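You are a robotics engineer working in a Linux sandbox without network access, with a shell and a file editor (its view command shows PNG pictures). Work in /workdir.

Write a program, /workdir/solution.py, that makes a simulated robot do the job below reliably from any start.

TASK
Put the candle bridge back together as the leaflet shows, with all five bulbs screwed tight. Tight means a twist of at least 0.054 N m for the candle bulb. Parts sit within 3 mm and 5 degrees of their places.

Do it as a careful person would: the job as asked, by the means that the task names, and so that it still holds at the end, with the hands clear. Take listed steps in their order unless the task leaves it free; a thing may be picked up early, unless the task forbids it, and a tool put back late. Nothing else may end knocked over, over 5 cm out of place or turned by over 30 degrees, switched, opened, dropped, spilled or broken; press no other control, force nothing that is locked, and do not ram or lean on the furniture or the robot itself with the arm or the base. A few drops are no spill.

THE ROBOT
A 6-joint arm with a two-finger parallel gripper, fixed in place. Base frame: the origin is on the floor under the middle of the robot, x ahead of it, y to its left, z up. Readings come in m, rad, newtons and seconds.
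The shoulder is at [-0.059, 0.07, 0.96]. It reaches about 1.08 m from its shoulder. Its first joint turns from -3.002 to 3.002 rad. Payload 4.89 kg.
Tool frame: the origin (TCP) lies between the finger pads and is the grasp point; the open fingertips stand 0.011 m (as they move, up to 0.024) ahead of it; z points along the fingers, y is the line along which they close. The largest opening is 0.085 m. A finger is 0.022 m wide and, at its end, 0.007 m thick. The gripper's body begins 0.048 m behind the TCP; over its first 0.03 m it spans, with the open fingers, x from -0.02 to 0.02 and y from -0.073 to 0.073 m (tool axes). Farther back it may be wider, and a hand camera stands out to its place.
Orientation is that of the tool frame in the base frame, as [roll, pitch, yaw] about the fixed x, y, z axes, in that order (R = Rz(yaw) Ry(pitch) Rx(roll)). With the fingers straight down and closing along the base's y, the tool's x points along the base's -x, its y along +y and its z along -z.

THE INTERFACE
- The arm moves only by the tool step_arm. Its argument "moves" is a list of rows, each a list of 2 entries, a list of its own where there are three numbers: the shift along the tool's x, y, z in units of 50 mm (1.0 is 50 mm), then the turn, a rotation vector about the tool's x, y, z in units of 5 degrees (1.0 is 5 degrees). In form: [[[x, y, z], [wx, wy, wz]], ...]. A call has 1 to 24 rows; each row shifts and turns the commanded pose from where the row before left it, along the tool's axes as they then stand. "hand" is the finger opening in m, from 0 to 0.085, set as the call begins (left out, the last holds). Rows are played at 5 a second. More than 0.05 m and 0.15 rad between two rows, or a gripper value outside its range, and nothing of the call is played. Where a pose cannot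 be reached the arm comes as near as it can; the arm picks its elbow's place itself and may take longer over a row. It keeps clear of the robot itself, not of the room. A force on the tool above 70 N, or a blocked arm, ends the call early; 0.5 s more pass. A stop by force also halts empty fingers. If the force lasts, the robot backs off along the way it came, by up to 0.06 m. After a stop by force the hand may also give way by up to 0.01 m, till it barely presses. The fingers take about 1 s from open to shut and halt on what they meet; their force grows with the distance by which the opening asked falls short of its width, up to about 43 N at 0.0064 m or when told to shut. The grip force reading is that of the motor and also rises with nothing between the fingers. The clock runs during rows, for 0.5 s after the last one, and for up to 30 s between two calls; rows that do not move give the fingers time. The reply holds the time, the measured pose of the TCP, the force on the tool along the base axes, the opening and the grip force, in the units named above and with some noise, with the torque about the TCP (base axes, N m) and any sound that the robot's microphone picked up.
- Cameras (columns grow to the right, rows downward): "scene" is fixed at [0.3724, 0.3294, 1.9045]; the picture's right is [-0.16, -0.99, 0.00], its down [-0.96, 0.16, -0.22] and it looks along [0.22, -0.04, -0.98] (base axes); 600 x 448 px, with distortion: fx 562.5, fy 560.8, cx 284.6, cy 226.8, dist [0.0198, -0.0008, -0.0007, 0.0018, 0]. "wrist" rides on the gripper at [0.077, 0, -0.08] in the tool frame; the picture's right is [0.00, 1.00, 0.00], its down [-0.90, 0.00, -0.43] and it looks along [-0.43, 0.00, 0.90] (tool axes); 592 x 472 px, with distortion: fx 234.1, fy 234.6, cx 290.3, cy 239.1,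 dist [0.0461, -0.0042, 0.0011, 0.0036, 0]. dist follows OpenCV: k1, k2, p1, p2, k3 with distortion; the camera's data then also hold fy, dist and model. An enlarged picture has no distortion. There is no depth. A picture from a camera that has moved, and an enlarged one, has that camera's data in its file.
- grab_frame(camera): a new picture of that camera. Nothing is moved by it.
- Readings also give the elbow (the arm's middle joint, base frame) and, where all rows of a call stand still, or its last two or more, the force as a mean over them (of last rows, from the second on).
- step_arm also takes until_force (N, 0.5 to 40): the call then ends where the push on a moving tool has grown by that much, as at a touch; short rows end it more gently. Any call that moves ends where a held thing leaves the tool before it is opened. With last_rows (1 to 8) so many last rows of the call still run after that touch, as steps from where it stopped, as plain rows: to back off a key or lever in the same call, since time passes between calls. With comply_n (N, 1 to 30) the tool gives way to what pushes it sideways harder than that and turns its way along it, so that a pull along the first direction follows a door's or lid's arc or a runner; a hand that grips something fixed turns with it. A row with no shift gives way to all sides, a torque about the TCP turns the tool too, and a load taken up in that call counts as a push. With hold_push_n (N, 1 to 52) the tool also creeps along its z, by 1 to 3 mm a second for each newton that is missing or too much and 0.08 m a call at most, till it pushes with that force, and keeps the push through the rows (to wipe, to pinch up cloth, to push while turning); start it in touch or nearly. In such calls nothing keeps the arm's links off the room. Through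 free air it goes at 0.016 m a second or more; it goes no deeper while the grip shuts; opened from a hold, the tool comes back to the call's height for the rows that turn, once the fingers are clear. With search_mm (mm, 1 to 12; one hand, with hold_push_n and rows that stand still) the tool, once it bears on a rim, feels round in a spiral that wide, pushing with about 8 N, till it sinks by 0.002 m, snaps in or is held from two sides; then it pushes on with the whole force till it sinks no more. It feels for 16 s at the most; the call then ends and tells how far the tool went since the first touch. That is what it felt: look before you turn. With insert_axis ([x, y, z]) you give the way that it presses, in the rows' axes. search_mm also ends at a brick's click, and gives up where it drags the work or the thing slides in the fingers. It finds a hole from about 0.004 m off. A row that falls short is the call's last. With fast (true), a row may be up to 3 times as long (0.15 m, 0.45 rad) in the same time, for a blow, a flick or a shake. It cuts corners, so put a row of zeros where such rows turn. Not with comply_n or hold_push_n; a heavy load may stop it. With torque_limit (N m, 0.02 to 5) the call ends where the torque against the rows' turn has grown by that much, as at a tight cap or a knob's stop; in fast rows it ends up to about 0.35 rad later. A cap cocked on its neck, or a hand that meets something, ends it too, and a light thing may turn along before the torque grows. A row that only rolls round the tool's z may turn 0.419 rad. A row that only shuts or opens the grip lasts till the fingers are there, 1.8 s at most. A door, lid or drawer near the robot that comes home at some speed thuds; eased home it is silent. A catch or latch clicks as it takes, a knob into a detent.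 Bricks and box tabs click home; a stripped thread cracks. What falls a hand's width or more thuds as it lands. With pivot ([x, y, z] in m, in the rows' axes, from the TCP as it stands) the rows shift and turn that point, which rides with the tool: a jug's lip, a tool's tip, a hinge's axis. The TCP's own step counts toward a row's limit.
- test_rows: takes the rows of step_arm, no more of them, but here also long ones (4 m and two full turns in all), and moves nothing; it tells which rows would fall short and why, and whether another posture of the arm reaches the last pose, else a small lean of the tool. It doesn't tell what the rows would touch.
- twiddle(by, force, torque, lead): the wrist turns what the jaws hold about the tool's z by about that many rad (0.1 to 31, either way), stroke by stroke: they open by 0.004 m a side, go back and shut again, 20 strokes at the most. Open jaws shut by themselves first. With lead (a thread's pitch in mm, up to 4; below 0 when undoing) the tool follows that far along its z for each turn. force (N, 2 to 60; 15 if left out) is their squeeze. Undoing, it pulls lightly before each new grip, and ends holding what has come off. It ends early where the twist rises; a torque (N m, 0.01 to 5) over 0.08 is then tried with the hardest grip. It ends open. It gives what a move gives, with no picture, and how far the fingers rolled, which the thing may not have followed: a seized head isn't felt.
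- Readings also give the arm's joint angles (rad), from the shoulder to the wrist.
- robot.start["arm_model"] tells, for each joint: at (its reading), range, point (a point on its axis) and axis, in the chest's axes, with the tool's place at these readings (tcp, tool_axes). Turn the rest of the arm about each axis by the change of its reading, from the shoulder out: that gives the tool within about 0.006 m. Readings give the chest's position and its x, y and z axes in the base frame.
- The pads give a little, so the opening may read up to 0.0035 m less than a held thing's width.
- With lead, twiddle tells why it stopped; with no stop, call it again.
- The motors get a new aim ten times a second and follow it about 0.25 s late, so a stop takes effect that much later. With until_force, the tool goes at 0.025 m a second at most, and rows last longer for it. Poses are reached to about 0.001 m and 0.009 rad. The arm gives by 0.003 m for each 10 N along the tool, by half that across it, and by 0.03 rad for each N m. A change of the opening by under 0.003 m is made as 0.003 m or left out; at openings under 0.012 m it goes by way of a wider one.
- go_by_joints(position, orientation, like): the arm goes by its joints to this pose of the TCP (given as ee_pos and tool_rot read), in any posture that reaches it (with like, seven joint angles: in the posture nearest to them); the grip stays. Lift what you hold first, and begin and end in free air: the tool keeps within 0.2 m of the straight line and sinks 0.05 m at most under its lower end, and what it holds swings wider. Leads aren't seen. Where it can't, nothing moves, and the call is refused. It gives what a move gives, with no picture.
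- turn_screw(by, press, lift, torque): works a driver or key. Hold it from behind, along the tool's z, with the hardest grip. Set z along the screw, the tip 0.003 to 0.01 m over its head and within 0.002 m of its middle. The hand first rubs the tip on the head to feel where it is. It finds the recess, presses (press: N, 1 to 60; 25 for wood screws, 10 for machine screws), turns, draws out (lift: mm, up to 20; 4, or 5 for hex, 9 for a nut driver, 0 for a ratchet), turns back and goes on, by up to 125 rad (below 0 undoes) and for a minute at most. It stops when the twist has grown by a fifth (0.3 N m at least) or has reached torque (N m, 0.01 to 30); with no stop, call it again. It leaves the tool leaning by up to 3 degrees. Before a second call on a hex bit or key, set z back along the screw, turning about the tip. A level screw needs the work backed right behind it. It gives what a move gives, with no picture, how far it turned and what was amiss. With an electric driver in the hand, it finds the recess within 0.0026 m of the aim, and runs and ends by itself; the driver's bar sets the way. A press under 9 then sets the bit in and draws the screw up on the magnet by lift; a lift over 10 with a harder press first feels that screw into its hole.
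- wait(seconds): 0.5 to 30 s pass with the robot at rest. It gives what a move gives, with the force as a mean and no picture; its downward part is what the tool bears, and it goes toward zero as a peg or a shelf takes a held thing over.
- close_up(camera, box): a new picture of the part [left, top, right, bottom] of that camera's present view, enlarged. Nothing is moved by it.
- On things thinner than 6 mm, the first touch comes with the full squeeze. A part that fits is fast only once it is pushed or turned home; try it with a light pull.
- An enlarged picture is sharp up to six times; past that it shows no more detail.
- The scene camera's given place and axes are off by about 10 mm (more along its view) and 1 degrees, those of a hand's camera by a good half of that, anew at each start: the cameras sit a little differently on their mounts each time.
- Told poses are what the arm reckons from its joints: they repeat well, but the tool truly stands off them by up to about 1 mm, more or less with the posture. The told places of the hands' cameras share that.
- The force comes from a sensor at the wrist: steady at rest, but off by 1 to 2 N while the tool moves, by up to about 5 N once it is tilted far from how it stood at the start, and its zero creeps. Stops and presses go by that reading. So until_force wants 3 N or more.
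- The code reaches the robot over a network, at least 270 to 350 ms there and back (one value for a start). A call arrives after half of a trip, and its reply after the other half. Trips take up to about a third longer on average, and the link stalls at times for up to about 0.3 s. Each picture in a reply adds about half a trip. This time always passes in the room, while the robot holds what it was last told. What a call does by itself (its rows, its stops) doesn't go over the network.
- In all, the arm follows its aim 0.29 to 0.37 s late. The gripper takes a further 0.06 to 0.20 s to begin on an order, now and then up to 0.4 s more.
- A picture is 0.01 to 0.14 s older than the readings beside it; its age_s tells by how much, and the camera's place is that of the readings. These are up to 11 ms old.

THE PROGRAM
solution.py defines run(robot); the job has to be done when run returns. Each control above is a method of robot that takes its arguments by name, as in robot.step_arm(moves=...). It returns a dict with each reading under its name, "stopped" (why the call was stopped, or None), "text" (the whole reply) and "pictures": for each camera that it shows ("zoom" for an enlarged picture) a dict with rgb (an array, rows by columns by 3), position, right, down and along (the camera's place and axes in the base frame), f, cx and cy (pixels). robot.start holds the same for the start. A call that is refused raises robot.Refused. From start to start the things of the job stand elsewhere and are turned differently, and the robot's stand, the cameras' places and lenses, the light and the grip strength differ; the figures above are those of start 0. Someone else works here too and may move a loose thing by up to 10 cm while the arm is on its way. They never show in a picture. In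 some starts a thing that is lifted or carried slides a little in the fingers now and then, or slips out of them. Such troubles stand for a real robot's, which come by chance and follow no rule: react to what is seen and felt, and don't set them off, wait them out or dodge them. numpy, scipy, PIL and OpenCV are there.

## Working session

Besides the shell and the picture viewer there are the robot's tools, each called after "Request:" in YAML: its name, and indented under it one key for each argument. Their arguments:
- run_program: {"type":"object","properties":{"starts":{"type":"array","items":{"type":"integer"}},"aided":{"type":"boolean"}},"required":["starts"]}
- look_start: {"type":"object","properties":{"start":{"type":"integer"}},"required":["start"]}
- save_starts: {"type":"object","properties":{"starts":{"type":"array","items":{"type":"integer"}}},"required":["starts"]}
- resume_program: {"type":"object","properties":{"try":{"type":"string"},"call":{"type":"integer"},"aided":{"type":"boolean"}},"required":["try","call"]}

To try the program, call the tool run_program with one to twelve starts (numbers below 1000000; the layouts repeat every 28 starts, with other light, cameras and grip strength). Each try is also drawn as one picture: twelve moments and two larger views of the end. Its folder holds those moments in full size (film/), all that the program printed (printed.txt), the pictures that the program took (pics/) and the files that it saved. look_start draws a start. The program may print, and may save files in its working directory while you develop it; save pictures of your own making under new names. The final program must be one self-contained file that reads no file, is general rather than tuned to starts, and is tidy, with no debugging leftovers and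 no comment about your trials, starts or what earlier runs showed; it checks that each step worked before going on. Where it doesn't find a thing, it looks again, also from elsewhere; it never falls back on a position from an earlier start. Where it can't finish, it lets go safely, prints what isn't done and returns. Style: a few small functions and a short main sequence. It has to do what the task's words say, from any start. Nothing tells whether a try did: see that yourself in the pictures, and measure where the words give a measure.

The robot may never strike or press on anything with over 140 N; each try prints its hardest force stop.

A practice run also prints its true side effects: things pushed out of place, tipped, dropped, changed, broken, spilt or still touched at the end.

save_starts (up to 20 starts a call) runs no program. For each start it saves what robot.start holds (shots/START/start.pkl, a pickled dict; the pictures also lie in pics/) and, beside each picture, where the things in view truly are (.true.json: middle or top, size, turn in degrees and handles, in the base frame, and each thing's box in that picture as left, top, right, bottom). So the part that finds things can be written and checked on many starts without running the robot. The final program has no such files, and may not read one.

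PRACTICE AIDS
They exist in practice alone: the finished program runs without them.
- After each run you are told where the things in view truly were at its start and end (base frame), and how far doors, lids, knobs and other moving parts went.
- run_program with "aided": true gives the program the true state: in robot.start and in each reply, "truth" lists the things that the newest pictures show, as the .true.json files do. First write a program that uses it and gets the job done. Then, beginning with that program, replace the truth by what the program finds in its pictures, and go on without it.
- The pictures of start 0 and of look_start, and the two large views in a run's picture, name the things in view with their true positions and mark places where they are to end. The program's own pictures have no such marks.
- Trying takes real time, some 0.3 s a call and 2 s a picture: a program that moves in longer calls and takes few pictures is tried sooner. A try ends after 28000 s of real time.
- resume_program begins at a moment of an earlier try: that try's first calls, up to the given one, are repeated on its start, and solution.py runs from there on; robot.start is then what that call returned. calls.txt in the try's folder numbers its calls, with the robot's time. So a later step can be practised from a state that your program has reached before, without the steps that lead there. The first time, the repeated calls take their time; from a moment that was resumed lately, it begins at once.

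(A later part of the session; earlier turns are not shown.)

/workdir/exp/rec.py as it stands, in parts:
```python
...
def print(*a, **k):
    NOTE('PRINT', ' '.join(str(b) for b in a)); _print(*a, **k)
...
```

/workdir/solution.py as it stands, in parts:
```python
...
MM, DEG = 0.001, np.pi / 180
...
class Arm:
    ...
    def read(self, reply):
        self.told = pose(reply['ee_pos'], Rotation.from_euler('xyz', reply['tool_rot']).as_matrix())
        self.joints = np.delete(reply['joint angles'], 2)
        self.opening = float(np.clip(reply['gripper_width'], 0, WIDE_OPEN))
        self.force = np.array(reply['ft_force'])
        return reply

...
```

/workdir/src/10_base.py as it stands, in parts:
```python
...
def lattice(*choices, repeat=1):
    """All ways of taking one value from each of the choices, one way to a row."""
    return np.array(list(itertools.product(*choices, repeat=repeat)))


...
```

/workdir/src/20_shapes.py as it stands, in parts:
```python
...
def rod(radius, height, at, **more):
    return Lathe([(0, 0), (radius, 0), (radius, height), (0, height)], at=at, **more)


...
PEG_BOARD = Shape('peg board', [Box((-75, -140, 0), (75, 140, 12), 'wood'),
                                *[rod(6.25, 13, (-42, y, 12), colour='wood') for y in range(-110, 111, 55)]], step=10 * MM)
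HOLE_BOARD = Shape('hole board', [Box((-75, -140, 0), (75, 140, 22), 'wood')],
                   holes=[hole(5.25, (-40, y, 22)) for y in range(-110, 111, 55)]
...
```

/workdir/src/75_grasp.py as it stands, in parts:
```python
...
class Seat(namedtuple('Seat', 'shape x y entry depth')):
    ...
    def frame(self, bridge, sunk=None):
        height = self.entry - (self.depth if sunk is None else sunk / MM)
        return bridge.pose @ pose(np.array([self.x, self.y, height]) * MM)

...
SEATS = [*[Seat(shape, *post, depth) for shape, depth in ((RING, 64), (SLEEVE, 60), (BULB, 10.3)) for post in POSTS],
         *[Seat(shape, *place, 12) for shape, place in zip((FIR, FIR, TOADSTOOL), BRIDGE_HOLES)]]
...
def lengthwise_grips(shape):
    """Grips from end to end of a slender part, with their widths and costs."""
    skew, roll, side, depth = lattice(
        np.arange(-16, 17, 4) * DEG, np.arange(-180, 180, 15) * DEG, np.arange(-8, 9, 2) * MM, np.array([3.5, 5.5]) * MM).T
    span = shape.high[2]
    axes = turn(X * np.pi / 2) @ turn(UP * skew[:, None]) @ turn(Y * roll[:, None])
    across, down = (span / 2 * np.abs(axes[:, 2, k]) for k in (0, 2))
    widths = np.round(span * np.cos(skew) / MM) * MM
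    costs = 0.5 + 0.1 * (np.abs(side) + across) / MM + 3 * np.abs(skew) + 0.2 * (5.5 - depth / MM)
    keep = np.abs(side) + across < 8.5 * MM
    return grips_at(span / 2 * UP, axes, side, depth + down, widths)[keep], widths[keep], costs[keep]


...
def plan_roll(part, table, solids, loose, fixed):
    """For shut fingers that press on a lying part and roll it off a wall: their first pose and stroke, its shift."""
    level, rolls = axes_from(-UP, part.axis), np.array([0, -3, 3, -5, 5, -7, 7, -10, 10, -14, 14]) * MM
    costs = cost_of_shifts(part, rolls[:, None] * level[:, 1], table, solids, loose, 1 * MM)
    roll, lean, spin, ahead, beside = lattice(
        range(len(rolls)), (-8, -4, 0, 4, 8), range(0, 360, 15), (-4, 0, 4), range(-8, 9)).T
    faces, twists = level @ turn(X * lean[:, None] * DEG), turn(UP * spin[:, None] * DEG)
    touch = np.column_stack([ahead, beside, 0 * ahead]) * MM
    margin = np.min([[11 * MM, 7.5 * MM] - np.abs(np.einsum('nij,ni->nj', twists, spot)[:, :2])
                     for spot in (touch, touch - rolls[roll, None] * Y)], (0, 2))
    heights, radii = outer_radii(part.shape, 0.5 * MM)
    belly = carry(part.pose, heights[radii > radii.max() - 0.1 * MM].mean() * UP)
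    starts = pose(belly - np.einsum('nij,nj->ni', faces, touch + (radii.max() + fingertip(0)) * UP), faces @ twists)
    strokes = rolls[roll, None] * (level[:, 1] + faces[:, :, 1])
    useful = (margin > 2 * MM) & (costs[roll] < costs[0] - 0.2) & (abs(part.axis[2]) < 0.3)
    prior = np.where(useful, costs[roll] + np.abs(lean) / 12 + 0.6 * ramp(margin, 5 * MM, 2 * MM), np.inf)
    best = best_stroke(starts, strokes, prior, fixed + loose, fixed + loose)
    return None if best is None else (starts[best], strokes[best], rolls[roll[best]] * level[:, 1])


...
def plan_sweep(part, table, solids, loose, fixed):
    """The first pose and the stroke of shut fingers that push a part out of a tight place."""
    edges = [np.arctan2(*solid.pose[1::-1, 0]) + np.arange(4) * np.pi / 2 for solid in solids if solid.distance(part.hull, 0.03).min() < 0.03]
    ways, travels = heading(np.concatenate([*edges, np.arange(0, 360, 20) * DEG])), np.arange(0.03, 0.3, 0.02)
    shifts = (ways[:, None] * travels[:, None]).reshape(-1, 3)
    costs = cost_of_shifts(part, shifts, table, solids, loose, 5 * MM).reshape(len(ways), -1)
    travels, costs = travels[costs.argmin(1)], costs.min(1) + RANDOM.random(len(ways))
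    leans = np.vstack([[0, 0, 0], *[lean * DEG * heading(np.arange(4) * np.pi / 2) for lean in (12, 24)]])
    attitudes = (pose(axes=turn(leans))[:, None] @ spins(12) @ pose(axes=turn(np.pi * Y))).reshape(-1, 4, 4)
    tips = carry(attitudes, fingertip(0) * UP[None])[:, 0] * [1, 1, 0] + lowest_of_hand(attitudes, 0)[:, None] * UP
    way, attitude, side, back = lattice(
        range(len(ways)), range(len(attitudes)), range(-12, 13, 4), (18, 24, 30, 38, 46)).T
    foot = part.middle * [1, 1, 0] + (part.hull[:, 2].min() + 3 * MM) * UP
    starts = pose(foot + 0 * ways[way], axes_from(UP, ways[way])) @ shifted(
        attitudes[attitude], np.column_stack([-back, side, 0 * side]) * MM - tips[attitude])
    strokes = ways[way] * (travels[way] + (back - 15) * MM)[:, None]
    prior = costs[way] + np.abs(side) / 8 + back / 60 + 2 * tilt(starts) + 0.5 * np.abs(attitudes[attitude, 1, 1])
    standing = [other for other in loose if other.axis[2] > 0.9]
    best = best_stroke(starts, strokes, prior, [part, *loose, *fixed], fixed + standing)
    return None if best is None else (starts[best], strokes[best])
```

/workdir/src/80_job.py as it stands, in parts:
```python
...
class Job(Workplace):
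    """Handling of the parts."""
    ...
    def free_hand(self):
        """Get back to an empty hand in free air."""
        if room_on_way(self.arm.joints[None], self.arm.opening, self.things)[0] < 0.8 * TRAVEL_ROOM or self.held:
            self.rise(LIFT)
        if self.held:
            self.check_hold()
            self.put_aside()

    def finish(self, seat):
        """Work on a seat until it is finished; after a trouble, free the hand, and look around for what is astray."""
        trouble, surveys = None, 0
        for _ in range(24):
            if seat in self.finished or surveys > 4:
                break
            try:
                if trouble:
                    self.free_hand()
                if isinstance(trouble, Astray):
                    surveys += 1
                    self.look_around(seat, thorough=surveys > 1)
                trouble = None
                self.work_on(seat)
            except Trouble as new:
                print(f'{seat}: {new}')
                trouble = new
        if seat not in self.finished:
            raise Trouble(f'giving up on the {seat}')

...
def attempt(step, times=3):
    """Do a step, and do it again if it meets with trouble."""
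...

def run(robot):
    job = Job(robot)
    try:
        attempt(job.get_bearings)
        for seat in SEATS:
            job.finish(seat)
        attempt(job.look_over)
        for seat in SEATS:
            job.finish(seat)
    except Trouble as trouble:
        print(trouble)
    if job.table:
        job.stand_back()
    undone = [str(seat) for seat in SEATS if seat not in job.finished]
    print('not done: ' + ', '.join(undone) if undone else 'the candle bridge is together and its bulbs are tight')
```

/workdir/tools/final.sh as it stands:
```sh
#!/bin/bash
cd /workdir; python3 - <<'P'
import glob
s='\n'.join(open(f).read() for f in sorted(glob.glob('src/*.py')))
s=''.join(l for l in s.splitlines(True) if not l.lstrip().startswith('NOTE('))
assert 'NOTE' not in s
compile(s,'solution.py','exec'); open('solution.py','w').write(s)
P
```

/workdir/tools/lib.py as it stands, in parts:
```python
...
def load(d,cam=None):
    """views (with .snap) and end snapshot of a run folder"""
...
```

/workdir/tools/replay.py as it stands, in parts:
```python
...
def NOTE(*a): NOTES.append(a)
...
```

```bash
cd /workdir && python3 - <<'P'
s=open('src/75_grasp.py').read()
a="""    skew, roll, side, depth = lattice(
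        np.arange(-16, 17, 4) * DEG, np.arange(-180, 180, 15) * DEG, np.arange(-8, 9, 2) * MM, np.array([3.5, 5.5]) * MM).T
"""
b="""    skew, roll, side, depth = lattice(np.arange(-16, 17, 4) * DEG, np.arange(-180, 180, 15) * DEG,
                                      np.arange(-8, 9, 2) * MM, np.array([3.5, 5.5]) * MM).T
"""
assert a in s; s=s.replace(a,b)
a="""    roll, lean, spin, ahead, beside = lattice(
        range(len(rolls)), (-8, -4, 0, 4, 8), range(0, 360, 15), (-4, 0, 4), range(-8, 9)).T
"""
b="""    roll, lean, spin, ahead, beside = lattice(range(len(rolls)), (-8, -4, 0, 4, 8), range(0, 360, 15), (-4, 0, 4),
                                              range(-8, 9)).T
"""
assert a in s; s=s.replace(a,b)
a="""    way, attitude, side, back = lattice(
        range(len(ways)), range(len(attitudes)), range(-12, 13, 4), (18, 24, 30, 38, 46)).T
"""
b="""    way, attitude, side, back = lattice(range(len(ways)), range(len(attitudes)), range(-12, 13, 4),
                                        (18, 24, 30, 38, 46)).T
"""
assert a in s; s=s.replace(a,b)
open('src/75_grasp.py','w').write(s)
s=open('src/20_shapes.py').read()
a="""                                *[rod(6.25, 13, (-42, y, 12), colour='wood') for y in range(-110, 111, 55)]], step=10 * MM)"""
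b="""                                *[rod(6.25, 13, (-42, y, 12), colour='wood') for y in range(-110, 111, 55)]],
                  step=10 * MM)"""
assert a in s; s=s.replace(a,b); open('src/20_shapes.py','w').write(s)
s=open('src/80_job.py').read()
a=s[s.index("def run(robot):"):]
b='''def assemble(job):
    """Fill the seats in the leaflet's order, look the work over, and mend what is not home."""
    attempt(job.get_bearings)
    for seat in SEATS:
        job.finish(seat)
    attempt(job.look_over)
    for seat in SEATS:
        job.finish(seat)


def run(robot):
    job = Job(robot)
    for stage in assemble, Job.stand_back:
        try:
            stage(job)
        except Trouble as trouble:
            print(trouble)
    undone = [str(seat) for seat in SEATS if seat not in job.finished]
    print('not done: ' + ', '.join(undone) if undone else 'the candle bridge is together and its bulbs are tight')
'''
s=s.replace(a,b)
a="""        try:
            self.free_hand()
        except Trouble:
            if self.held:
"""
b="""        try:
            if self.table:
                self.free_hand()
        except Trouble:
            if self.held:
"""
assert a in s; s=s.replace(a,b)
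open('src/80_job.py','w').write(s)
P
python3 /tmp/wrap.py write >/dev/null; tools/final.sh; awk 'length>120' solution.py | wc -l
cat > /tmp/reg.py <<'P'
import glob,pickle,numpy as np,sys
def lib(d):
    g={'NOTE':lambda *a:None}; exec(compile('\n'.join(open(f).read() for f in sorted(glob.glob(d+'/*.py'))),d,'exec'),g); return g
A,B=lib('/tmp/src_before_tidy'),lib('/workdir/src')
def results(g,snap):
    g['RANDOM']=np.random.default_rng(3)
    SH={v.name:v for v in g.values() if isinstance(v,g['Shape'])}
    T=lambda k:[g['Thing'](SH[n],p.copy()) for n,p in snap[k]]
    fixed,loose=T('fixed'),T('loose'); table=fixed[5]; solids=fixed[:5]+fixed[7:]; out=[]
    tool=g['tool_at'](snap['joints'])
    for name in 'drip ring','candle sleeve','candle bulb','fir tree':
        part=[p for p in loose if p.shape.name==name][0]; rest=g['without'](loose,part); others=fixed+rest
        seat=[s for s in g['SEATS'] if s.shape is part.shape][0]
        gr=g['plan_grasp'](part,others,True,lambda grip,w:g['release_on_seat'](seat,fixed[0],grip,w,others,tool)[1],[])
        places=g['free_places'](part.shape,table,fixed+loose)
        mv=g['plan_grasp'](part,others,False,lambda grip,w:g['release_aside'](part.shape,*places,grip,w,others,tool)[1],[])
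        out+=[gr and tuple(gr),mv and tuple(mv),g['plan_hook' if name=='drip ring' else 'plan_roll'](part,table,solids,rest,fixed),g['plan_sweep'](part,table,solids,rest,fixed)]
        if mv: out.append((g['route'](snap['joints'],g['joints_for'](g['shifted'](mv.frame@mv.grip,0.08*g['UP'])),0.05,fixed+loose),))
    return out
for d in sorted(glob.glob('/workdir/runs/049_*'))[:5]:
    snap=[l for l in pickle.load(open(d+'/log.pkl','rb')) if l[0]=='view'][16][4]
    a,b=results(A,snap),results(B,snap)
    print(d[-12:],len(a),sum(x is not None for x in a),[i for i,(x,y) in enumerate(zip(a,b)) if (x is None)!=(y is None) or x is not None and not all(np.shape(p)==np.shape(q) and np.allclose(p,q) for p,q in zip(x,y))])
P
time python3 /tmp/reg.py; tail -50 solution.py
```

```text
0
049_start206 20 17 []
049_start218 20 16 []
049_start223 20 16 []
049_start224 20 17 []
049_start227 20 17 []
        """Step back and look at the parts that stand free; those that do not seem home no longer count as finished."""
        views = self.bridge_views([(0.3, 40), (0.3, 40)])
        bridges = [self.bridge_in(view) for view in views]
        for seat in [seat for seat in self.finished if seat.shape not in (RING, SLEEVE)]:
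            heights = [self.height_in(seat, *pair) for pair in zip(views, bridges)]
            if not any(height is not None and abs(height) < HOME for height in heights):
                self.finished.remove(seat)

    def stand_back(self):
        """End with an empty hand in free air; a part that cannot be laid aside is set down where it is."""
        try:
            if self.table:
                self.free_hand()
        except Trouble:
            if self.held:
                self.arm.move(shifted(self.arm.tool, -0.4 * UP), 0.01, until_force=5)
                self.arm.set_opening(self.arm.opening + LET_GO)
            self.arm.move(shifted(self.arm.tool, LIFT * UP), until_force=20)


def attempt(step, times=3):
    """Do a step, and do it again if it meets with trouble."""
    for left in reversed(range(times)):
        try:
            return step()
        except Trouble as trouble:
            if not left:
                raise
            print(f'trying again: {trouble}')


def assemble(job):
    """Fill the seats in the leaflet's order, look the work over, and mend what is not home."""
    attempt(job.get_bearings)
    for seat in SEATS:
        job.finish(seat)
    attempt(job.look_over)
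    for seat in SEATS:
        job.finish(seat)


def run(robot):
    job = Job(robot)
    for stage in assemble, Job.stand_back:
        try:
            stage(job)
        except Trouble as trouble:
            print(trouble)
    undone = [str(seat) for seat in SEATS if seat not in job.finished]
    print('not done: ' + ', '.join(undone) if undone else 'the candle bridge is together and its bulbs are tight')
real	0m53.817s
user	1m0.130s
sys	0m1.676s
```

```bash
cd /workdir && md5sum solution.py && cp solution.py /tmp/final1.py
```

```text
ed3b06caa68b681ddd7201174355c01c  solution.py
```

Request:
run_program:
  starts: [1000,1001,1002,1003,1004,1005,1006,1007,1008,1009,1010,1011]

```text
start 1000: the program ran to its end; ended at 2027 s after 555 calls; force stops 0; side effects: none; picture: runs/051_start1000/film.png
truly, at the start (base frame, m): candle bridge middle [0.23, 0.645, 0.821], turned 180.0 degrees; drip ring middle [0.661, 0.748, 0.746], turned 15.0 degrees; candle sleeve middle [0.434, 0.772, 0.782], turned -157.0 degrees; drip ring middle [0.243, 0.864, 0.746], turned 11.0 degrees; candle sleeve middle [0.654, 0.554, 0.77], turned 138.0 degrees; drip ring middle [0.435, 0.541, 0.758], turned 147.0 degrees; candle sleeve middle [0.441, 0.882, 0.77], turned -67.0 degrees; drip ring middle [0.342, 0.797, 0.746], turned -41.0 degrees; candle sleeve middle [0.38, 0.505, 0.77], turned -89.0 degrees; drip ring middle [0.251, 0.525, 0.746], turned 67.0 degrees; candle sleeve middle [0.609, 0.531, 0.77], turned -127.0 degrees; fir tree middle [-0.085, 0.878, 0.777], turned -57.0 degrees; toadstool middle [0.27, 0.799, 0.768], turned 135.0 degrees; fir tree middle [-0.158, 0.59, 0.755], turned 4.0 degrees; candle bulb middle [0.029, 0.594, 0.748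], turned 83.0 degrees; candle bulb middle [-0.116, 0.547, 0.748], turned 5.0 degrees
truly, at the end (base frame, m): candle bridge middle [0.224, 0.641, 0.821], turned 179.0 degrees; drip ring middle [0.223, 0.611, 0.845], turned 17.0 degrees; candle sleeve middle [0.083, 0.614, 0.819], turned -158.0 degrees; drip ring middle [0.293, 0.609, 0.818], turned 28.0 degrees; candle sleeve middle [0.153, 0.613, 0.846], turned 129.0 degrees; drip ring middle [0.153, 0.613, 0.818], turned -80.0 degrees; candle sleeve middle [0.363, 0.608, 0.819], turned 26.0 degrees; drip ring middle [0.083, 0.614, 0.791], turned -2.0 degrees; candle sleeve middle [0.293, 0.609, 0.846], turned -79.0 degrees; drip ring middle [0.363, 0.608, 0.791], turned 8.0 degrees; candle sleeve middle [0.223, 0.611, 0.873], turned -124.0 degrees; fir tree middle [0.329, 0.67, 0.785], turned 33.0 degrees; toadstool middle [0.224, 0.673, 0.776], turned 92.0 degrees; fir tree middle [0.119, 0.675, 0.785], turned -95.0 degrees; candle bulb middle [0.223, 0.611, 0.918], turned 39.0 degrees; candle bulb middle [0.293, 0.609, 0.891], turned 166.0 degrees
the candle bridge is together and its bulbs are tight

start 1001: the program ran to its end; ended at 1617 s after 421 calls; force stops 0; side effects: none; picture: runs/051_start1001/film.png
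truly, at the start (base frame, m): candle bridge middle [0.555, 0.23, 0.821], turned -90.0 degrees; drip ring middle [0.36, 0.345, 0.746], turned 150.0 degrees; candle sleeve middle [0.425, 0.377, 0.77], turned 56.0 degrees; drip ring middle [0.368, 0.607, 0.754], turned -161.0 degrees; candle sleeve middle [0.623, 0.479, 0.782], turned 128.0 degrees; drip ring middle [0.439, 0.264, 0.746], turned -47.0 degrees; candle sleeve middle [0.682, 0.306, 0.77], turned 129.0 degrees; drip ring middle [0.711, 0.528, 0.746], turned -149.0 degrees; candle sleeve middle [0.684, 0.403, 0.77], turned 8.0 degrees; drip ring middle [0.73, 0.632, 0.746], turned 179.0 degrees; candle sleeve middle [0.642, 0.396, 0.77], turned 79.0 degrees; fir tree middle [0.426, 0.075, 0.777], turned -130.0 degrees; toadstool middle [0.353, 0.072, 0.768], turned 121.0 degrees; fir tree middle [0.728, -0.152, 0.777], turned -99.0 degrees; candle bulb middle [0.451, -0.02, 0.777], turned -111.0 degrees; candle bulb middle [0.314, 0.175, 0.748], turned -126.0 degrees
truly, at the end (base frame, m): candle bridge middle [0.555, 0.23, 0.821], turned -90.0 degrees; drip ring middle [0.585, 0.37, 0.791], turned 147.0 degrees; candle sleeve middle [0.585, 0.09, 0.819], turned 58.0 degrees; drip ring middle [0.585, 0.23, 0.845], turned -157.0 degrees; candle sleeve middle [0.585, 0.3, 0.846], turned 124.0 degrees; drip ring middle [0.585, 0.16, 0.818], turned -51.0 degrees; candle sleeve middle [0.585, 0.37, 0.819], turned 132.0 degrees; drip ring middle [0.585, 0.09, 0.791], turned 154.0 degrees; candle sleeve middle [0.585, 0.23, 0.873], turned 6.0 degrees; drip ring middle [0.585, 0.3, 0.818], turned -115.0 degrees; candle sleeve middle [0.585, 0.16, 0.846], turned 79.0 degrees; fir tree middle [0.523, 0.125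, 0.785], turned 21.0 degrees; toadstool middle [0.523, 0.23, 0.776], turned -98.0 degrees; fir tree middle [0.523, 0.335, 0.785], turned 6.0 degrees; candle bulb middle [0.585, 0.37, 0.864], turned -71.0 degrees; candle bulb middle [0.585, 0.23, 0.918], turned 109.0 degrees
the candle bridge is together and its bulbs are tight

start 1002: the program ran to its end; ended at 1677 s after 450 calls; force stops 0; side effects: none; picture: runs/051_start1002/film.png
truly, at the start (base frame, m): candle bridge middle [0.655, 0.23, 0.821], turned -90.0 degrees; drip ring middle [0.53, 0.202, 0.746], turned 155.0 degrees; candle sleeve middle [0.632, 0.657, 0.77], turned -79.0 degrees; drip ring middle [0.785, 0.366, 0.746], turned 85.0 degrees; candle sleeve middle [0.616, 0.611, 0.77], turned 140.0 degrees; drip ring middle [0.819, 0.44, 0.746], turned -93.0 degrees; candle sleeve middle [0.443, 0.512, 0.77], turned 33.0 degrees; drip ring middle [0.649, 0.447, 0.758], turned -123.0 degrees; candle sleeve middle [0.517, 0.343, 0.77], turned 90.0 degrees; drip ring middle [0.5, 0.603, 0.754], turned 166.0 degrees; candle sleeve middle [0.459, 0.409, 0.77], turned 82.0 degrees; fir tree middle [0.45, 0.1, 0.777], turned 125.0 degrees; toadstool middle [0.766, 0.147, 0.768], turned -155.0 degrees; fir tree middle [0.507, 0.123, 0.777], turned 173.0 degrees; candle bulb middle [0.756, 0.056, 0.748], turned -149.0 degrees; candle bulb middle [0.455, 0.022, 0.748], turned 24.0 degrees
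truly, at the end (base frame, m): candle bridge middle [0.656, 0.229, 0.821], turned -90.0 degrees; drip ring middle [0.686, 0.369, 0.791], turned 155.0 degrees; candle sleeve middle [0.686, 0.229, 0.873], turned -83.0 degrees; drip ring middle [0.686, 0.089, 0.791], turned 11.0 degrees; candle sleeve middle [0.686, 0.159, 0.846], turned 134.0 degrees; drip ring middle [0.687, 0.3, 0.818], turned -5.0 degrees; candle sleeve middle [0.687, 0.299, 0.846], turned 33.0 degrees; drip ring middle [0.686, 0.16, 0.818], turned 154.0 degrees; candle sleeve middle [0.687, 0.369, 0.819], turned 88.0 degrees; drip ring middle [0.686, 0.229, 0.845], turned 164.0 degrees; candle sleeve middle [0.686, 0.089, 0.819], turned 78.0 degrees; fir tree middle [0.624, 0.125, 0.785], turned -89.0 degrees; toadstool middle [0.624, 0.23, 0.776], turned 99.0 degrees; fir tree middle [0.624, 0.334, 0.785], turned -89.0 degrees; candle bulb middle [0.686, 0.299, 0.891], turned 21.0 degrees; candle bulb middle [0.686, 0.089, 0.864], turned -149.0 degrees
the candle bridge is together and its bulbs are tight

start 1003: the program ran to its end; ended at 1694 s after 448 calls; force stops 0; side effects: none; picture: runs/051_start1003/film.png
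truly, at the start (base frame, m): candle bridge middle [0.512, 0.277, 0.821], turned 73.0 degrees; drip ring middle [0.674, 0.712, 0.746], turned 141.0 degrees; candle sleeve middle [0.462, 0.69, 0.749], turned -7.0 degrees; drip ring middle [0.46, 0.522, 0.758], turned 159.0 degrees; candle sleeve middle [0.655, 0.643, 0.782], turned 150.0 degrees; drip ring middle [0.396, 0.516, 0.75], turned 18.0 degrees; candle sleeve middle [0.736, 0.54, 0.77], turned -157.0 degrees; drip ring middle [0.765, 0.456, 0.746], turned 130.0 degrees; candle sleeve middle [0.638, 0.498, 0.782], turned 163.0 degrees; drip ring middle [0.83, 0.61, 0.746], turned -141.0 degrees; candle sleeve middle [0.727, 0.359, 0.77], turned -116.0 degrees; fir tree middle [0.383, 0.047, 0.777], turned -95.0 degrees; toadstool middle [0.713, 0.144, 0.768], turned -133.0 degrees; fir tree middle [0.391, -0.012, 0.777], turned -10.0 degrees; candle bulb middle [0.501, 0.079, 0.748], turned -16.0 degrees; candle bulb middle [0.722, -0.023, 0.748], turned 148.0 degrees
truly, at the end (base frame, m): candle bridge middle [0.511, 0.277, 0.821], turned 74.0 degrees; drip ring middle [0.522, 0.42, 0.791], turned 137.0 degrees; candle sleeve middle [0.483, 0.285, 0.873], turned 26.0 degrees; drip ring middle [0.503, 0.353, 0.818], turned 72.0 degrees; candle sleeve middle [0.503, 0.353, 0.846], turned 153.0 degrees; drip ring middle [0.483, 0.285, 0.845], turned 12.0 degrees; candle sleeve middle [0.443, 0.151, 0.819], turned -158.0 degrees; drip ring middle [0.443, 0.151, 0.791], turned 105.0 degrees; candle sleeve middle [0.522, 0.42, 0.819], turned 166.0 degrees; drip ring middle [0.463, 0.218, 0.818], turned -83.0 degrees; candle sleeve middle [0.463, 0.218, 0.846], turned -125.0 degrees; fir tree middle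 [0.512, 0.167, 0.785], turned -90.0 degrees; toadstool middle [0.542, 0.268, 0.776], turned 65.0 degrees; fir tree middle [0.572, 0.369, 0.785], turned -51.0 degrees; candle bulb middle [0.482, 0.286, 0.918], turned 161.0 degrees; candle bulb middle [0.522, 0.42, 0.864], turned 105.0 degrees
the candle bridge is together and its bulbs are tight

start 1004: the program ran to its end; ended at 1780 s after 471 calls; force stops 0; side effects: none; picture: runs/051_start1004/film.png
truly, at the start (base frame, m): candle bridge middle [0.667, 0.341, 0.821], turned -90.0 degrees; drip ring middle [0.603, 0.748, 0.746], turned 99.0 degrees; candle sleeve middle [0.536, 0.433, 0.77], turned -67.0 degrees; drip ring middle [0.771, 0.461, 0.746], turned -122.0 degrees; candle sleeve middle [0.764, 0.666, 0.77], turned -85.0 degrees; drip ring middle [0.735, 0.739, 0.746], turned 85.0 degrees; candle sleeve middle [0.448, 0.457, 0.77], turned 81.0 degrees; drip ring middle [0.557, 0.489, 0.746], turned 35.0 degrees; candle sleeve middle [0.762, 0.522, 0.77], turned 36.0 degrees; drip ring middle [0.46, 0.576, 0.758], turned 31.0 degrees; candle sleeve middle [0.601, 0.596, 0.782], turned -163.0 degrees; fir tree middle [0.905, 0.083, 0.777], turned 30.0 degrees; toadstool middle [0.452, 0.2, 0.768], turned -174.0 degrees; fir tree middle [0.795, -0.059, 0.777], turned 157.0 degrees; candle bulb middle [0.413, 0.245, 0.748], turned -7.0 degrees; candle bulb middle [0.52, 0.292, 0.748], turned -6.0 degrees
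truly, at the end (base frame, m): candle bridge middle [0.667, 0.339, 0.821], turned -89.0 degrees; drip ring middle [0.698, 0.27, 0.818], turned 107.0 degrees; candle sleeve middle [0.697, 0.27, 0.846], turned -68.0 degrees; drip ring middle [0.696, 0.409, 0.818], turned -174.0 degrees; candle sleeve middle [0.696, 0.48, 0.819], turned -88.0 degrees; drip ring middle [0.696, 0.479, 0.791], turned -23.0 degrees; candle sleeve middle [0.699, 0.2, 0.819], turned 78.0 degrees; drip ring middle [0.698, 0.2, 0.791], turned 80.0 degrees; candle sleeve middle [0.697, 0.34, 0.873], turned 36.0 degrees; drip ring middle [0.697, 0.34, 0.845], turned 17.0 degrees; candle sleeve middle [0.697, 0.41, 0.846], turned -158.0 degrees; fir tree middle [0.634, 0.444, 0.785], turned -44.0 degrees; toadstool middle [0.635, 0.339, 0.776], turned -120.0 degrees; fir tree middle [0.636, 0.234, 0.785], turned -84.0 degrees; candle bulb middle [0.698, 0.2, 0.864], turned 174.0 degrees; candle bulb middle [0.696, 0.48, 0.864], turned 174.0 degrees
drip ring at -140 mm: the fingers did not get hold of the drip ring
the candle bridge is together and its bulbs are tight

start 1005: the program ran to its end; ended at 1694 s after 457 calls; force stops 0; side effects: none; picture: runs/051_start1005/film.png
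truly, at the start (base frame, m): candle bridge middle [0.555, 0.28, 0.821], turned -90.0 degrees; drip ring middle [0.437, 0.238, 0.746], turned -41.0 degrees; candle sleeve middle [0.612, 0.628, 0.782], turned 174.0 degrees; drip ring middle [0.355, 0.276, 0.746], turned 43.0 degrees; candle sleeve middle [0.444, 0.395, 0.77], turned -25.0 degrees; drip ring middle [0.459, 0.749, 0.746], turned -144.0 degrees; candle sleeve middle [0.385, 0.577, 0.782], turned -78.0 degrees; drip ring middle [0.551, 0.691, 0.746], turned -173.0 degrees; candle sleeve middle [0.367, 0.482, 0.77], turned 27.0 degrees; drip ring middle [0.362, 0.408, 0.746], turned -33.0 degrees; candle sleeve middle [0.694, 0.6, 0.77], turned 150.0 degrees; fir tree middle [0.338, 0.036, 0.777], turned 21.0 degrees; toadstool middle [0.341, 0.126, 0.768], turned -21.0 degrees; fir tree middle [0.773, -0.02, 0.777], turned 132.0 degrees; candle bulb middle [0.664, 0.166, 0.748], turned -143.0 degrees; candle bulb middle [0.336, 0.196, 0.748], turned 117.0 degrees
truly, at the end (base frame, m): candle bridge middle [0.554, 0.279, 0.821], turned -90.0 degrees; drip ring middle [0.584, 0.419, 0.791], turned -1.0 degrees; candle sleeve middle [0.585, 0.21, 0.846], turned 175.0 degrees; drip ring middle [0.584, 0.28, 0.845], turned 47.0 degrees; candle sleeve middle [0.584, 0.42, 0.819], turned -24.0 degrees; drip ring middle [0.584, 0.349, 0.818], turned -143.0 degrees; candle sleeve middle [0.584, 0.28, 0.873], turned -78.0 degrees; drip ring middle [0.585, 0.21, 0.818], turned -139.0 degrees; candle sleeve middle [0.586, 0.139, 0.819], turned 29.0 degrees; drip ring middle [0.586, 0.14, 0.791], turned -83.0 degrees; candle sleeve middle [0.584, 0.35, 0.846], turned 149.0 degrees; fir tree middle [0.523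, 0.174, 0.785], turned -147.0 degrees; toadstool middle [0.522, 0.279, 0.776], turned 125.0 degrees; fir tree middle [0.522, 0.384, 0.785], turned -146.0 degrees; candle bulb middle [0.584, 0.349, 0.891], turned 38.0 degrees; candle bulb middle [0.583, 0.419, 0.864], turned -168.0 degrees
drip ring at -70 mm: the fingers did not get hold of the drip ring
the candle bridge is together and its bulbs are tight

start 1006: the program ran to its end; ended at 1703 s after 447 calls; force stops 0; side effects: none; picture: runs/051_start1006/film.png
truly, at the start (base frame, m): candle bridge middle [0.605, 0.13, 0.821], turned -90.0 degrees; drip ring middle [0.769, 0.278, 0.746], turned -14.0 degrees; candle sleeve middle [0.482, 0.532, 0.77], turned -54.0 degrees; drip ring middle [0.641, 0.34, 0.756], turned 58.0 degrees; candle sleeve middle [0.436, 0.297, 0.749], turned 178.0 degrees; drip ring middle [0.711, 0.199, 0.746], turned -130.0 degrees; candle sleeve middle [0.731, 0.469, 0.77], turned 147.0 degrees; drip ring middle [0.454, 0.218, 0.746], turned -24.0 degrees; candle sleeve middle [0.397, 0.477, 0.77], turned -16.0 degrees; drip ring middle [0.367, 0.286, 0.746], turned -19.0 degrees; candle sleeve middle [0.745, 0.52, 0.77], turned 54.0 degrees; fir tree middle [0.437, 0.004, 0.777], turned 134.0 degrees; toadstool middle [0.379, -0.217, 0.768], turned 178.0 degrees; fir tree middle [0.506, 0.131, 0.777], turned -128.0 degrees; candle bulb middle [0.446, -0.066, 0.748], turned -45.0 degrees; candle bulb middle [0.55, -0.068, 0.748], turned -33.0 degrees
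truly, at the end (base frame, m): candle bridge middle [0.605, 0.131, 0.821], turned -90.0 degrees; drip ring middle [0.636, -0.01, 0.791], turned -50.0 degrees; candle sleeve middle [0.636, -0.009, 0.819], turned -53.0 degrees; drip ring middle [0.635, 0.131, 0.845], turned 64.0 degrees; candle sleeve middle [0.635, 0.131, 0.873], turned 85.0 degrees; drip ring middle [0.635, 0.061, 0.818], turned 178.0 degrees; candle sleeve middle [0.635, 0.201, 0.846], turned 152.0 degrees; drip ring middle [0.635, 0.2, 0.818], turned -1.0 degrees; candle sleeve middle [0.635, 0.271, 0.819], turned -15.0 degrees; drip ring middle [0.634, 0.271, 0.791], turned -92.0 degrees; candle sleeve middle [0.635, 0.061, 0.846], turned 55.0 degrees; fir tree middle [0.572, 0.236, 0.785], turned -112.0 degrees; toadstool middle [0.573, 0.13, 0.776], turned -25.0 degrees; fir tree middle [0.573, 0.026, 0.785], turned 172.0 degrees; candle bulb middle [0.635, -0.009, 0.864], turned -130.0 degrees; candle bulb middle [0.635, 0.131, 0.918], turned 119.0 degrees
the candle bridge is together and its bulbs are tight

start 1007: the program ran to its end; ended at 1680 s after 459 calls; force stops 0; side effects: none; picture: runs/051_start1007/film.png
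truly, at the start (base frame, m): candle bridge middle [0.655, 0.28, 0.821], turned -90.0 degrees; drip ring middle [0.583, 0.722, 0.746], turned -59.0 degrees; candle sleeve middle [0.502, 0.277, 0.77], turned -30.0 degrees; drip ring middle [0.526, 0.344, 0.746], turned 79.0 degrees; candle sleeve middle [0.77, 0.63, 0.77], turned -44.0 degrees; drip ring middle [0.763, 0.412, 0.746], turned -66.0 degrees; candle sleeve middle [0.791, 0.346, 0.77], turned 9.0 degrees; drip ring middle [0.575, 0.527, 0.758], turned -106.0 degrees; candle sleeve middle [0.448, 0.597, 0.77], turned 41.0 degrees; drip ring middle [0.819, 0.512, 0.746], turned 35.0 degrees; candle sleeve middle [0.527, 0.471, 0.77], turned -74.0 degrees; fir tree middle [0.711, -0.101, 0.755], turned 165.0 degrees; toadstool middle [0.522, 0.196, 0.768], turned 93.0 degrees; fir tree middle [0.792, 0.153, 0.777], turned -159.0 degrees; candle bulb middle [0.547, 0.257, 0.748], turned 110.0 degrees; candle bulb middle [0.75, 0.301, 0.748], turned 132.0 degrees
truly, at the end (base frame, m): candle bridge middle [0.655, 0.278, 0.821], turned -90.0 degrees; drip ring middle [0.685, 0.347, 0.818], turned -132.0 degrees; candle sleeve middle [0.686, 0.417, 0.819], turned -26.0 degrees; drip ring middle [0.686, 0.417, 0.791], turned 129.0 degrees; candle sleeve middle [0.684, 0.207, 0.846], turned -43.0 degrees; drip ring middle [0.684, 0.207, 0.818], turned -31.0 degrees; candle sleeve middle [0.684, 0.137, 0.819], turned 16.0 degrees; drip ring middle [0.685, 0.277, 0.845], turned -120.0 degrees; candle sleeve middle [0.685, 0.277, 0.873], turned 46.0 degrees; drip ring middle [0.684, 0.137, 0.791], turned 106.0 degrees; candle sleeve middle [0.685, 0.347, 0.846], turned -77.0 degrees; fir tree middle [0.622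, 0.173, 0.785], turned -138.0 degrees; toadstool middle [0.623, 0.278, 0.776], turned 146.0 degrees; fir tree middle [0.624, 0.383, 0.785], turned -34.0 degrees; candle bulb middle [0.684, 0.137, 0.864], turned -67.0 degrees; candle bulb middle [0.685, 0.347, 0.891], turned -125.0 degrees
the candle bridge is together and its bulbs are tight

start 1008: the program ran to its end; ended at 1649 s after 445 calls; force stops 0; side effects: none; picture: runs/051_start1008/film.png
truly, at the start (base frame, m): candle bridge middle [0.726, 0.238, 0.821], turned -85.0 degrees; drip ring middle [0.851, 0.568, 0.746], turned 28.0 degrees; candle sleeve middle [0.551, 0.391, 0.77], turned -150.0 degrees; drip ring middle [0.552, 0.653, 0.746], turned 87.0 degrees; candle sleeve middle [0.645, 0.502, 0.782], turned -72.0 degrees; drip ring middle [0.843, 0.456, 0.746], turned -101.0 degrees; candle sleeve middle [0.632, 0.648, 0.77], turned -111.0 degrees; drip ring middle [0.814, 0.668, 0.746], turned -153.0 degrees; candle sleeve middle [0.556, 0.448, 0.782], turned -62.0 degrees; drip ring middle [0.765, 0.485, 0.758], turned -90.0 degrees; candle sleeve middle [0.563, 0.325, 0.77], turned -100.0 degrees; fir tree middle [0.582, 0.229, 0.777], turned -32.0 degrees; toadstool middle [0.508, 0.161, 0.768], turned -94.0 degrees; fir tree middle [0.848, 0.117, 0.777], turned 10.0 degrees; candle bulb middle [0.641, -0.155, 0.748], turned -179.0 degrees; candle bulb middle [0.649, 0.134, 0.747], turned 100.0 degrees
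truly, at the end (base frame, m): candle bridge middle [0.727, 0.239, 0.821], turned -85.0 degrees; drip ring middle [0.75, 0.311, 0.818], turned -68.0 degrees; candle sleeve middle [0.756, 0.241, 0.873], turned -156.0 degrees; drip ring middle [0.769, 0.102, 0.791], turned 152.0 degrees; candle sleeve middle [0.751, 0.311, 0.846], turned -78.0 degrees; drip ring middle [0.762, 0.172, 0.818], turned -89.0 degrees; candle sleeve middle [0.762, 0.172, 0.846], turned -114.0 degrees; drip ring middle [0.744, 0.381, 0.791], turned 122.0 degrees; candle sleeve middle [0.769, 0.102, 0.819], turned -67.0 degrees; drip ring middle [0.757, 0.241, 0.845], turned -92.0 degrees; candle sleeve middle [0.744, 0.381, 0.819], turned -97.0 degrees; fir tree middle [0.685, 0.341, 0.785], turned -120.0 degrees; toadstool middle [0.695, 0.236, 0.776], turned -13.0 degrees; fir tree middle [0.704, 0.132, 0.785], turned 144.0 degrees; candle bulb middle [0.763, 0.172, 0.891], turned -109.0 degrees; candle bulb middle [0.769, 0.102, 0.864], turned -57.0 degrees
the candle bridge is together and its bulbs are tight

start 1009: the program ran to its end; ended at 1645 s after 447 calls; force stops 0; side effects: none; picture: runs/051_start1009/film.png
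truly, at the start (base frame, m): candle bridge middle [0.584, 0.247, 0.821], turned -88.0 degrees; drip ring middle [0.554, 0.591, 0.758], turned -42.0 degrees; candle sleeve middle [0.377, 0.459, 0.77], turned 116.0 degrees; drip ring middle [0.688, 0.61, 0.752], turned 127.0 degrees; candle sleeve middle [0.72, 0.528, 0.77], turned -48.0 degrees; drip ring middle [0.709, 0.332, 0.746], turned -135.0 degrees; candle sleeve middle [0.757, 0.498, 0.77], turned 176.0 degrees; drip ring middle [0.456, 0.284, 0.746], turned 47.0 degrees; candle sleeve middle [0.398, 0.36, 0.77], turned 160.0 degrees; drip ring middle [0.446, 0.715, 0.746], turned -123.0 degrees; candle sleeve middle [0.458, 0.658, 0.77], turned 180.0 degrees; fir tree middle [0.459, 0.108, 0.777], turned -110.0 degrees; toadstool middle [0.416, -0.157, 0.754], turned -169.0 degrees; fir tree middle [0.687, 0.239, 0.777], turned 66.0 degrees; candle bulb middle [0.45, 0.2, 0.748], turned -107.0 degrees; candle bulb middle [0.695, -0.118, 0.748], turned 103.0 degrees
truly, at the end (base frame, m): candle bridge middle [0.584, 0.249, 0.821], turned -88.0 degrees; drip ring middle [0.615, 0.179, 0.818], turned -77.0 degrees; candle sleeve middle [0.618, 0.11, 0.819], turned 86.0 degrees; drip ring middle [0.614, 0.249, 0.845], turned 123.0 degrees; candle sleeve middle [0.615, 0.179, 0.846], turned -47.0 degrees; drip ring middle [0.618, 0.11, 0.791], turned -107.0 degrees; candle sleeve middle [0.613, 0.25, 0.873], turned 170.0 degrees; drip ring middle [0.609, 0.389, 0.791], turned 40.0 degrees; candle sleeve middle [0.61, 0.389, 0.819], turned 160.0 degrees; drip ring middle [0.612, 0.319, 0.818], turned -113.0 degrees; candle sleeve middle [0.612, 0.319, 0.846], turned -177.0 degrees; fir tree middle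 [0.548, 0.353, 0.785], turned 35.0 degrees; toadstool middle [0.552, 0.248, 0.776], turned -72.0 degrees; fir tree middle [0.555, 0.143, 0.785], turned -69.0 degrees; candle bulb middle [0.61, 0.39, 0.864], turned 94.0 degrees; candle bulb middle [0.616, 0.18, 0.891], turned -61.0 degrees
the candle bridge is together and its bulbs are tight

start 1010: the program ran to its end; ended at 1707 s after 458 calls; force stops 0; side effects: none; picture: runs/051_start1010/film.png
truly, at the start (base frame, m): candle bridge middle [0.691, 0.179, 0.821], turned -91.0 degrees; drip ring middle [0.684, 0.642, 0.746], turned 133.0 degrees; candle sleeve middle [0.759, 0.583, 0.77], turned -47.0 degrees; drip ring middle [0.853, 0.462, 0.746], turned 17.0 degrees; candle sleeve middle [0.503, 0.207, 0.77], turned 159.0 degrees; drip ring middle [0.617, 0.403, 0.758], turned -37.0 degrees; candle sleeve middle [0.788, 0.356, 0.77], turned -151.0 degrees; drip ring middle [0.579, 0.236, 0.746], turned -133.0 degrees; candle sleeve middle [0.811, 0.543, 0.77], turned 50.0 degrees; drip ring middle [0.554, 0.316, 0.746], turned 65.0 degrees; candle sleeve middle [0.844, 0.366, 0.77], turned 161.0 degrees; fir tree middle [0.514, 0.063, 0.777], turned 151.0 degrees; toadstool middle [0.828, 0.008, 0.768], turned -22.0 degrees; fir tree middle [0.844, -0.14, 0.777], turned -114.0 degrees; candle bulb middle [0.497, -0.167, 0.748], turned -100.0 degrees; candle bulb middle [0.604, 0.02, 0.748], turned -139.0 degrees
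truly, at the end (base frame, m): candle bridge middle [0.691, 0.179, 0.821], turned -92.0 degrees; drip ring middle [0.724, 0.248, 0.818], turned 125.0 degrees; candle sleeve middle [0.724, 0.248, 0.846], turned -46.0 degrees; drip ring middle [0.717, 0.038, 0.791], turned -14.0 degrees; candle sleeve middle [0.726, 0.318, 0.819], turned 161.0 degrees; drip ring middle [0.722, 0.178, 0.845], turned -32.0 degrees; candle sleeve middle [0.722, 0.178, 0.873], turned -155.0 degrees; drip ring middle [0.719, 0.109, 0.818], turned -131.0 degrees; candle sleeve middle [0.718, 0.038, 0.819], turned 55.0 degrees; drip ring middle [0.726, 0.318, 0.791], turned 12.0 degrees; candle sleeve middle [0.72, 0.108, 0.846], turned 158.0 degrees; fir tree middle [0.663, 0.285, 0.785], turned 9.0 degrees; toadstool middle [0.659, 0.18, 0.776], turned -74.0 degrees; fir tree middle [0.656, 0.075, 0.785], turned 21.0 degrees; candle bulb middle [0.724, 0.248, 0.891], turned 40.0 degrees; candle bulb middle [0.719, 0.108, 0.891], turned -72.0 degrees
the candle bridge is together and its bulbs are tight

start 1011: the program ran to its end; ended at 1569 s after 422 calls; force stops 0; side effects: none; picture: runs/051_start1011/film.png
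truly, at the start (base frame, m): candle bridge middle [0.67, 0.206, 0.821], turned -88.0 degrees; drip ring middle [0.547, 0.17, 0.746], turned 114.0 degrees; candle sleeve middle [0.564, 0.292, 0.77], turned -124.0 degrees; drip ring middle [0.46, 0.591, 0.746], turned -142.0 degrees; candle sleeve middle [0.727, 0.626, 0.77], turned 47.0 degrees; drip ring middle [0.809, 0.364, 0.746], turned 129.0 degrees; candle sleeve middle [0.461, 0.531, 0.77], turned -120.0 degrees; drip ring middle [0.5, 0.307, 0.746], turned -6.0 degrees; candle sleeve middle [0.688, 0.641, 0.77], turned 36.0 degrees; drip ring middle [0.808, 0.165, 0.746], turned 81.0 degrees; candle sleeve middle [0.497, 0.48, 0.77], turned -28.0 degrees; fir tree middle [0.696, -0.169, 0.764], turned 63.0 degrees; toadstool middle [0.511, 0.073, 0.768], turned 63.0 degrees; fir tree middle [0.854, 0.084, 0.777], turned 46.0 degrees; candle bulb middle [0.651, -0.163, 0.748], turned -49.0 degrees; candle bulb middle [0.82, -0.146, 0.748], turned 72.0 degrees
truly, at the end (base frame, m): candle bridge middle [0.668, 0.205, 0.821], turned -88.0 degrees; drip ring middle [0.693, 0.346, 0.791], turned 154.0 degrees; candle sleeve middle [0.703, 0.066, 0.819], turned -122.0 degrees; drip ring middle [0.697, 0.206, 0.845], turned -141.0 degrees; candle sleeve middle [0.7, 0.136, 0.846], turned 45.0 degrees; drip ring middle [0.695, 0.276, 0.818], turned 54.0 degrees; candle sleeve middle [0.694, 0.276, 0.846], turned -118.0 degrees; drip ring middle [0.7, 0.136, 0.818], turned 65.0 degrees; candle sleeve middle [0.697, 0.206, 0.873], turned 39.0 degrees; drip ring middle [0.703, 0.067, 0.791], turned 74.0 degrees; candle sleeve middle [0.692, 0.346, 0.819], turned -23.0 degrees; fir tree middle [0.64, 0.099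, 0.785], turned 128.0 degrees; toadstool middle [0.635, 0.204, 0.776], turned -43.0 degrees; fir tree middle [0.632, 0.309, 0.785], turned 149.0 degrees; candle bulb middle [0.698, 0.206, 0.918], turned 147.0 degrees; candle bulb middle [0.695, 0.276, 0.891], turned -166.0 degrees
candle bulb at -140 mm: the candle bulb is not where it was
the candle bridge is together and its bulbs are tight
```

```bash
cd /workdir; ls runs/051_start1000 runs/051_start1000/film; cat > /tmp/ends.py <<'P'
import cv2,glob,os,sys,numpy as np
ims=[]
for d in sorted(glob.glob(f'/workdir/runs/{sys.argv[1]}_start*')):
    f=sorted(glob.glob(d+'/pics/*_zoom.png'),key=lambda f:int(os.path.basename(f).split('_')[0]))[-1]
    im=cv2.imread(f); im=cv2.resize(im,(500,400),interpolation=cv2.INTER_AREA); cv2.putText(im,d.split('_')[-1],(4,16),0,0.55,(0,255,255),2); ims.append(im)
while len(ims)%4: ims.append(0*ims[0])
cv2.imwrite('/tmp/a.png',np.vstack([np.hstack(ims[i:i+4]) for i in range(0,len(ims),4)]))
P
python3 /tmp/ends.py 051; head -5 runs/051_start1004/calls.txt | cut -c1-300; grep -c twiddle runs/051_*/calls.txt
```

```text
runs/051_start1000:
calls.txt
film
film.png
pics
printed.txt
solution.py

runs/051_start1000/film:
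00_0s.png
01_36s.png
02_112s.png
03_164s.png
04_275s.png
05_390s.png
06_613s.png
07_940s.png
08_1176s.png
09_1383s.png
10_1761s.png
11_2027s.png
1 2.3 s step_arm
2 5.5 s step_arm
3 5.9 s close_up
4 9.3 s step_arm
5 9.7 s close_up
runs/051_start1000/calls.txt:14
runs/051_start1001/calls.txt:13
runs/051_start1002/calls.txt:13
runs/051_start1003/calls.txt:14
runs/051_start1004/calls.txt:14
runs/051_start1005/calls.txt:13
runs/051_start1006/calls.txt:13
runs/051_start1007/calls.txt:13
runs/051_start1008/calls.txt:13
runs/051_start1009/calls.txt:12
runs/051_start1010/calls.txt:12
runs/051_start1011/calls.txt:15
```

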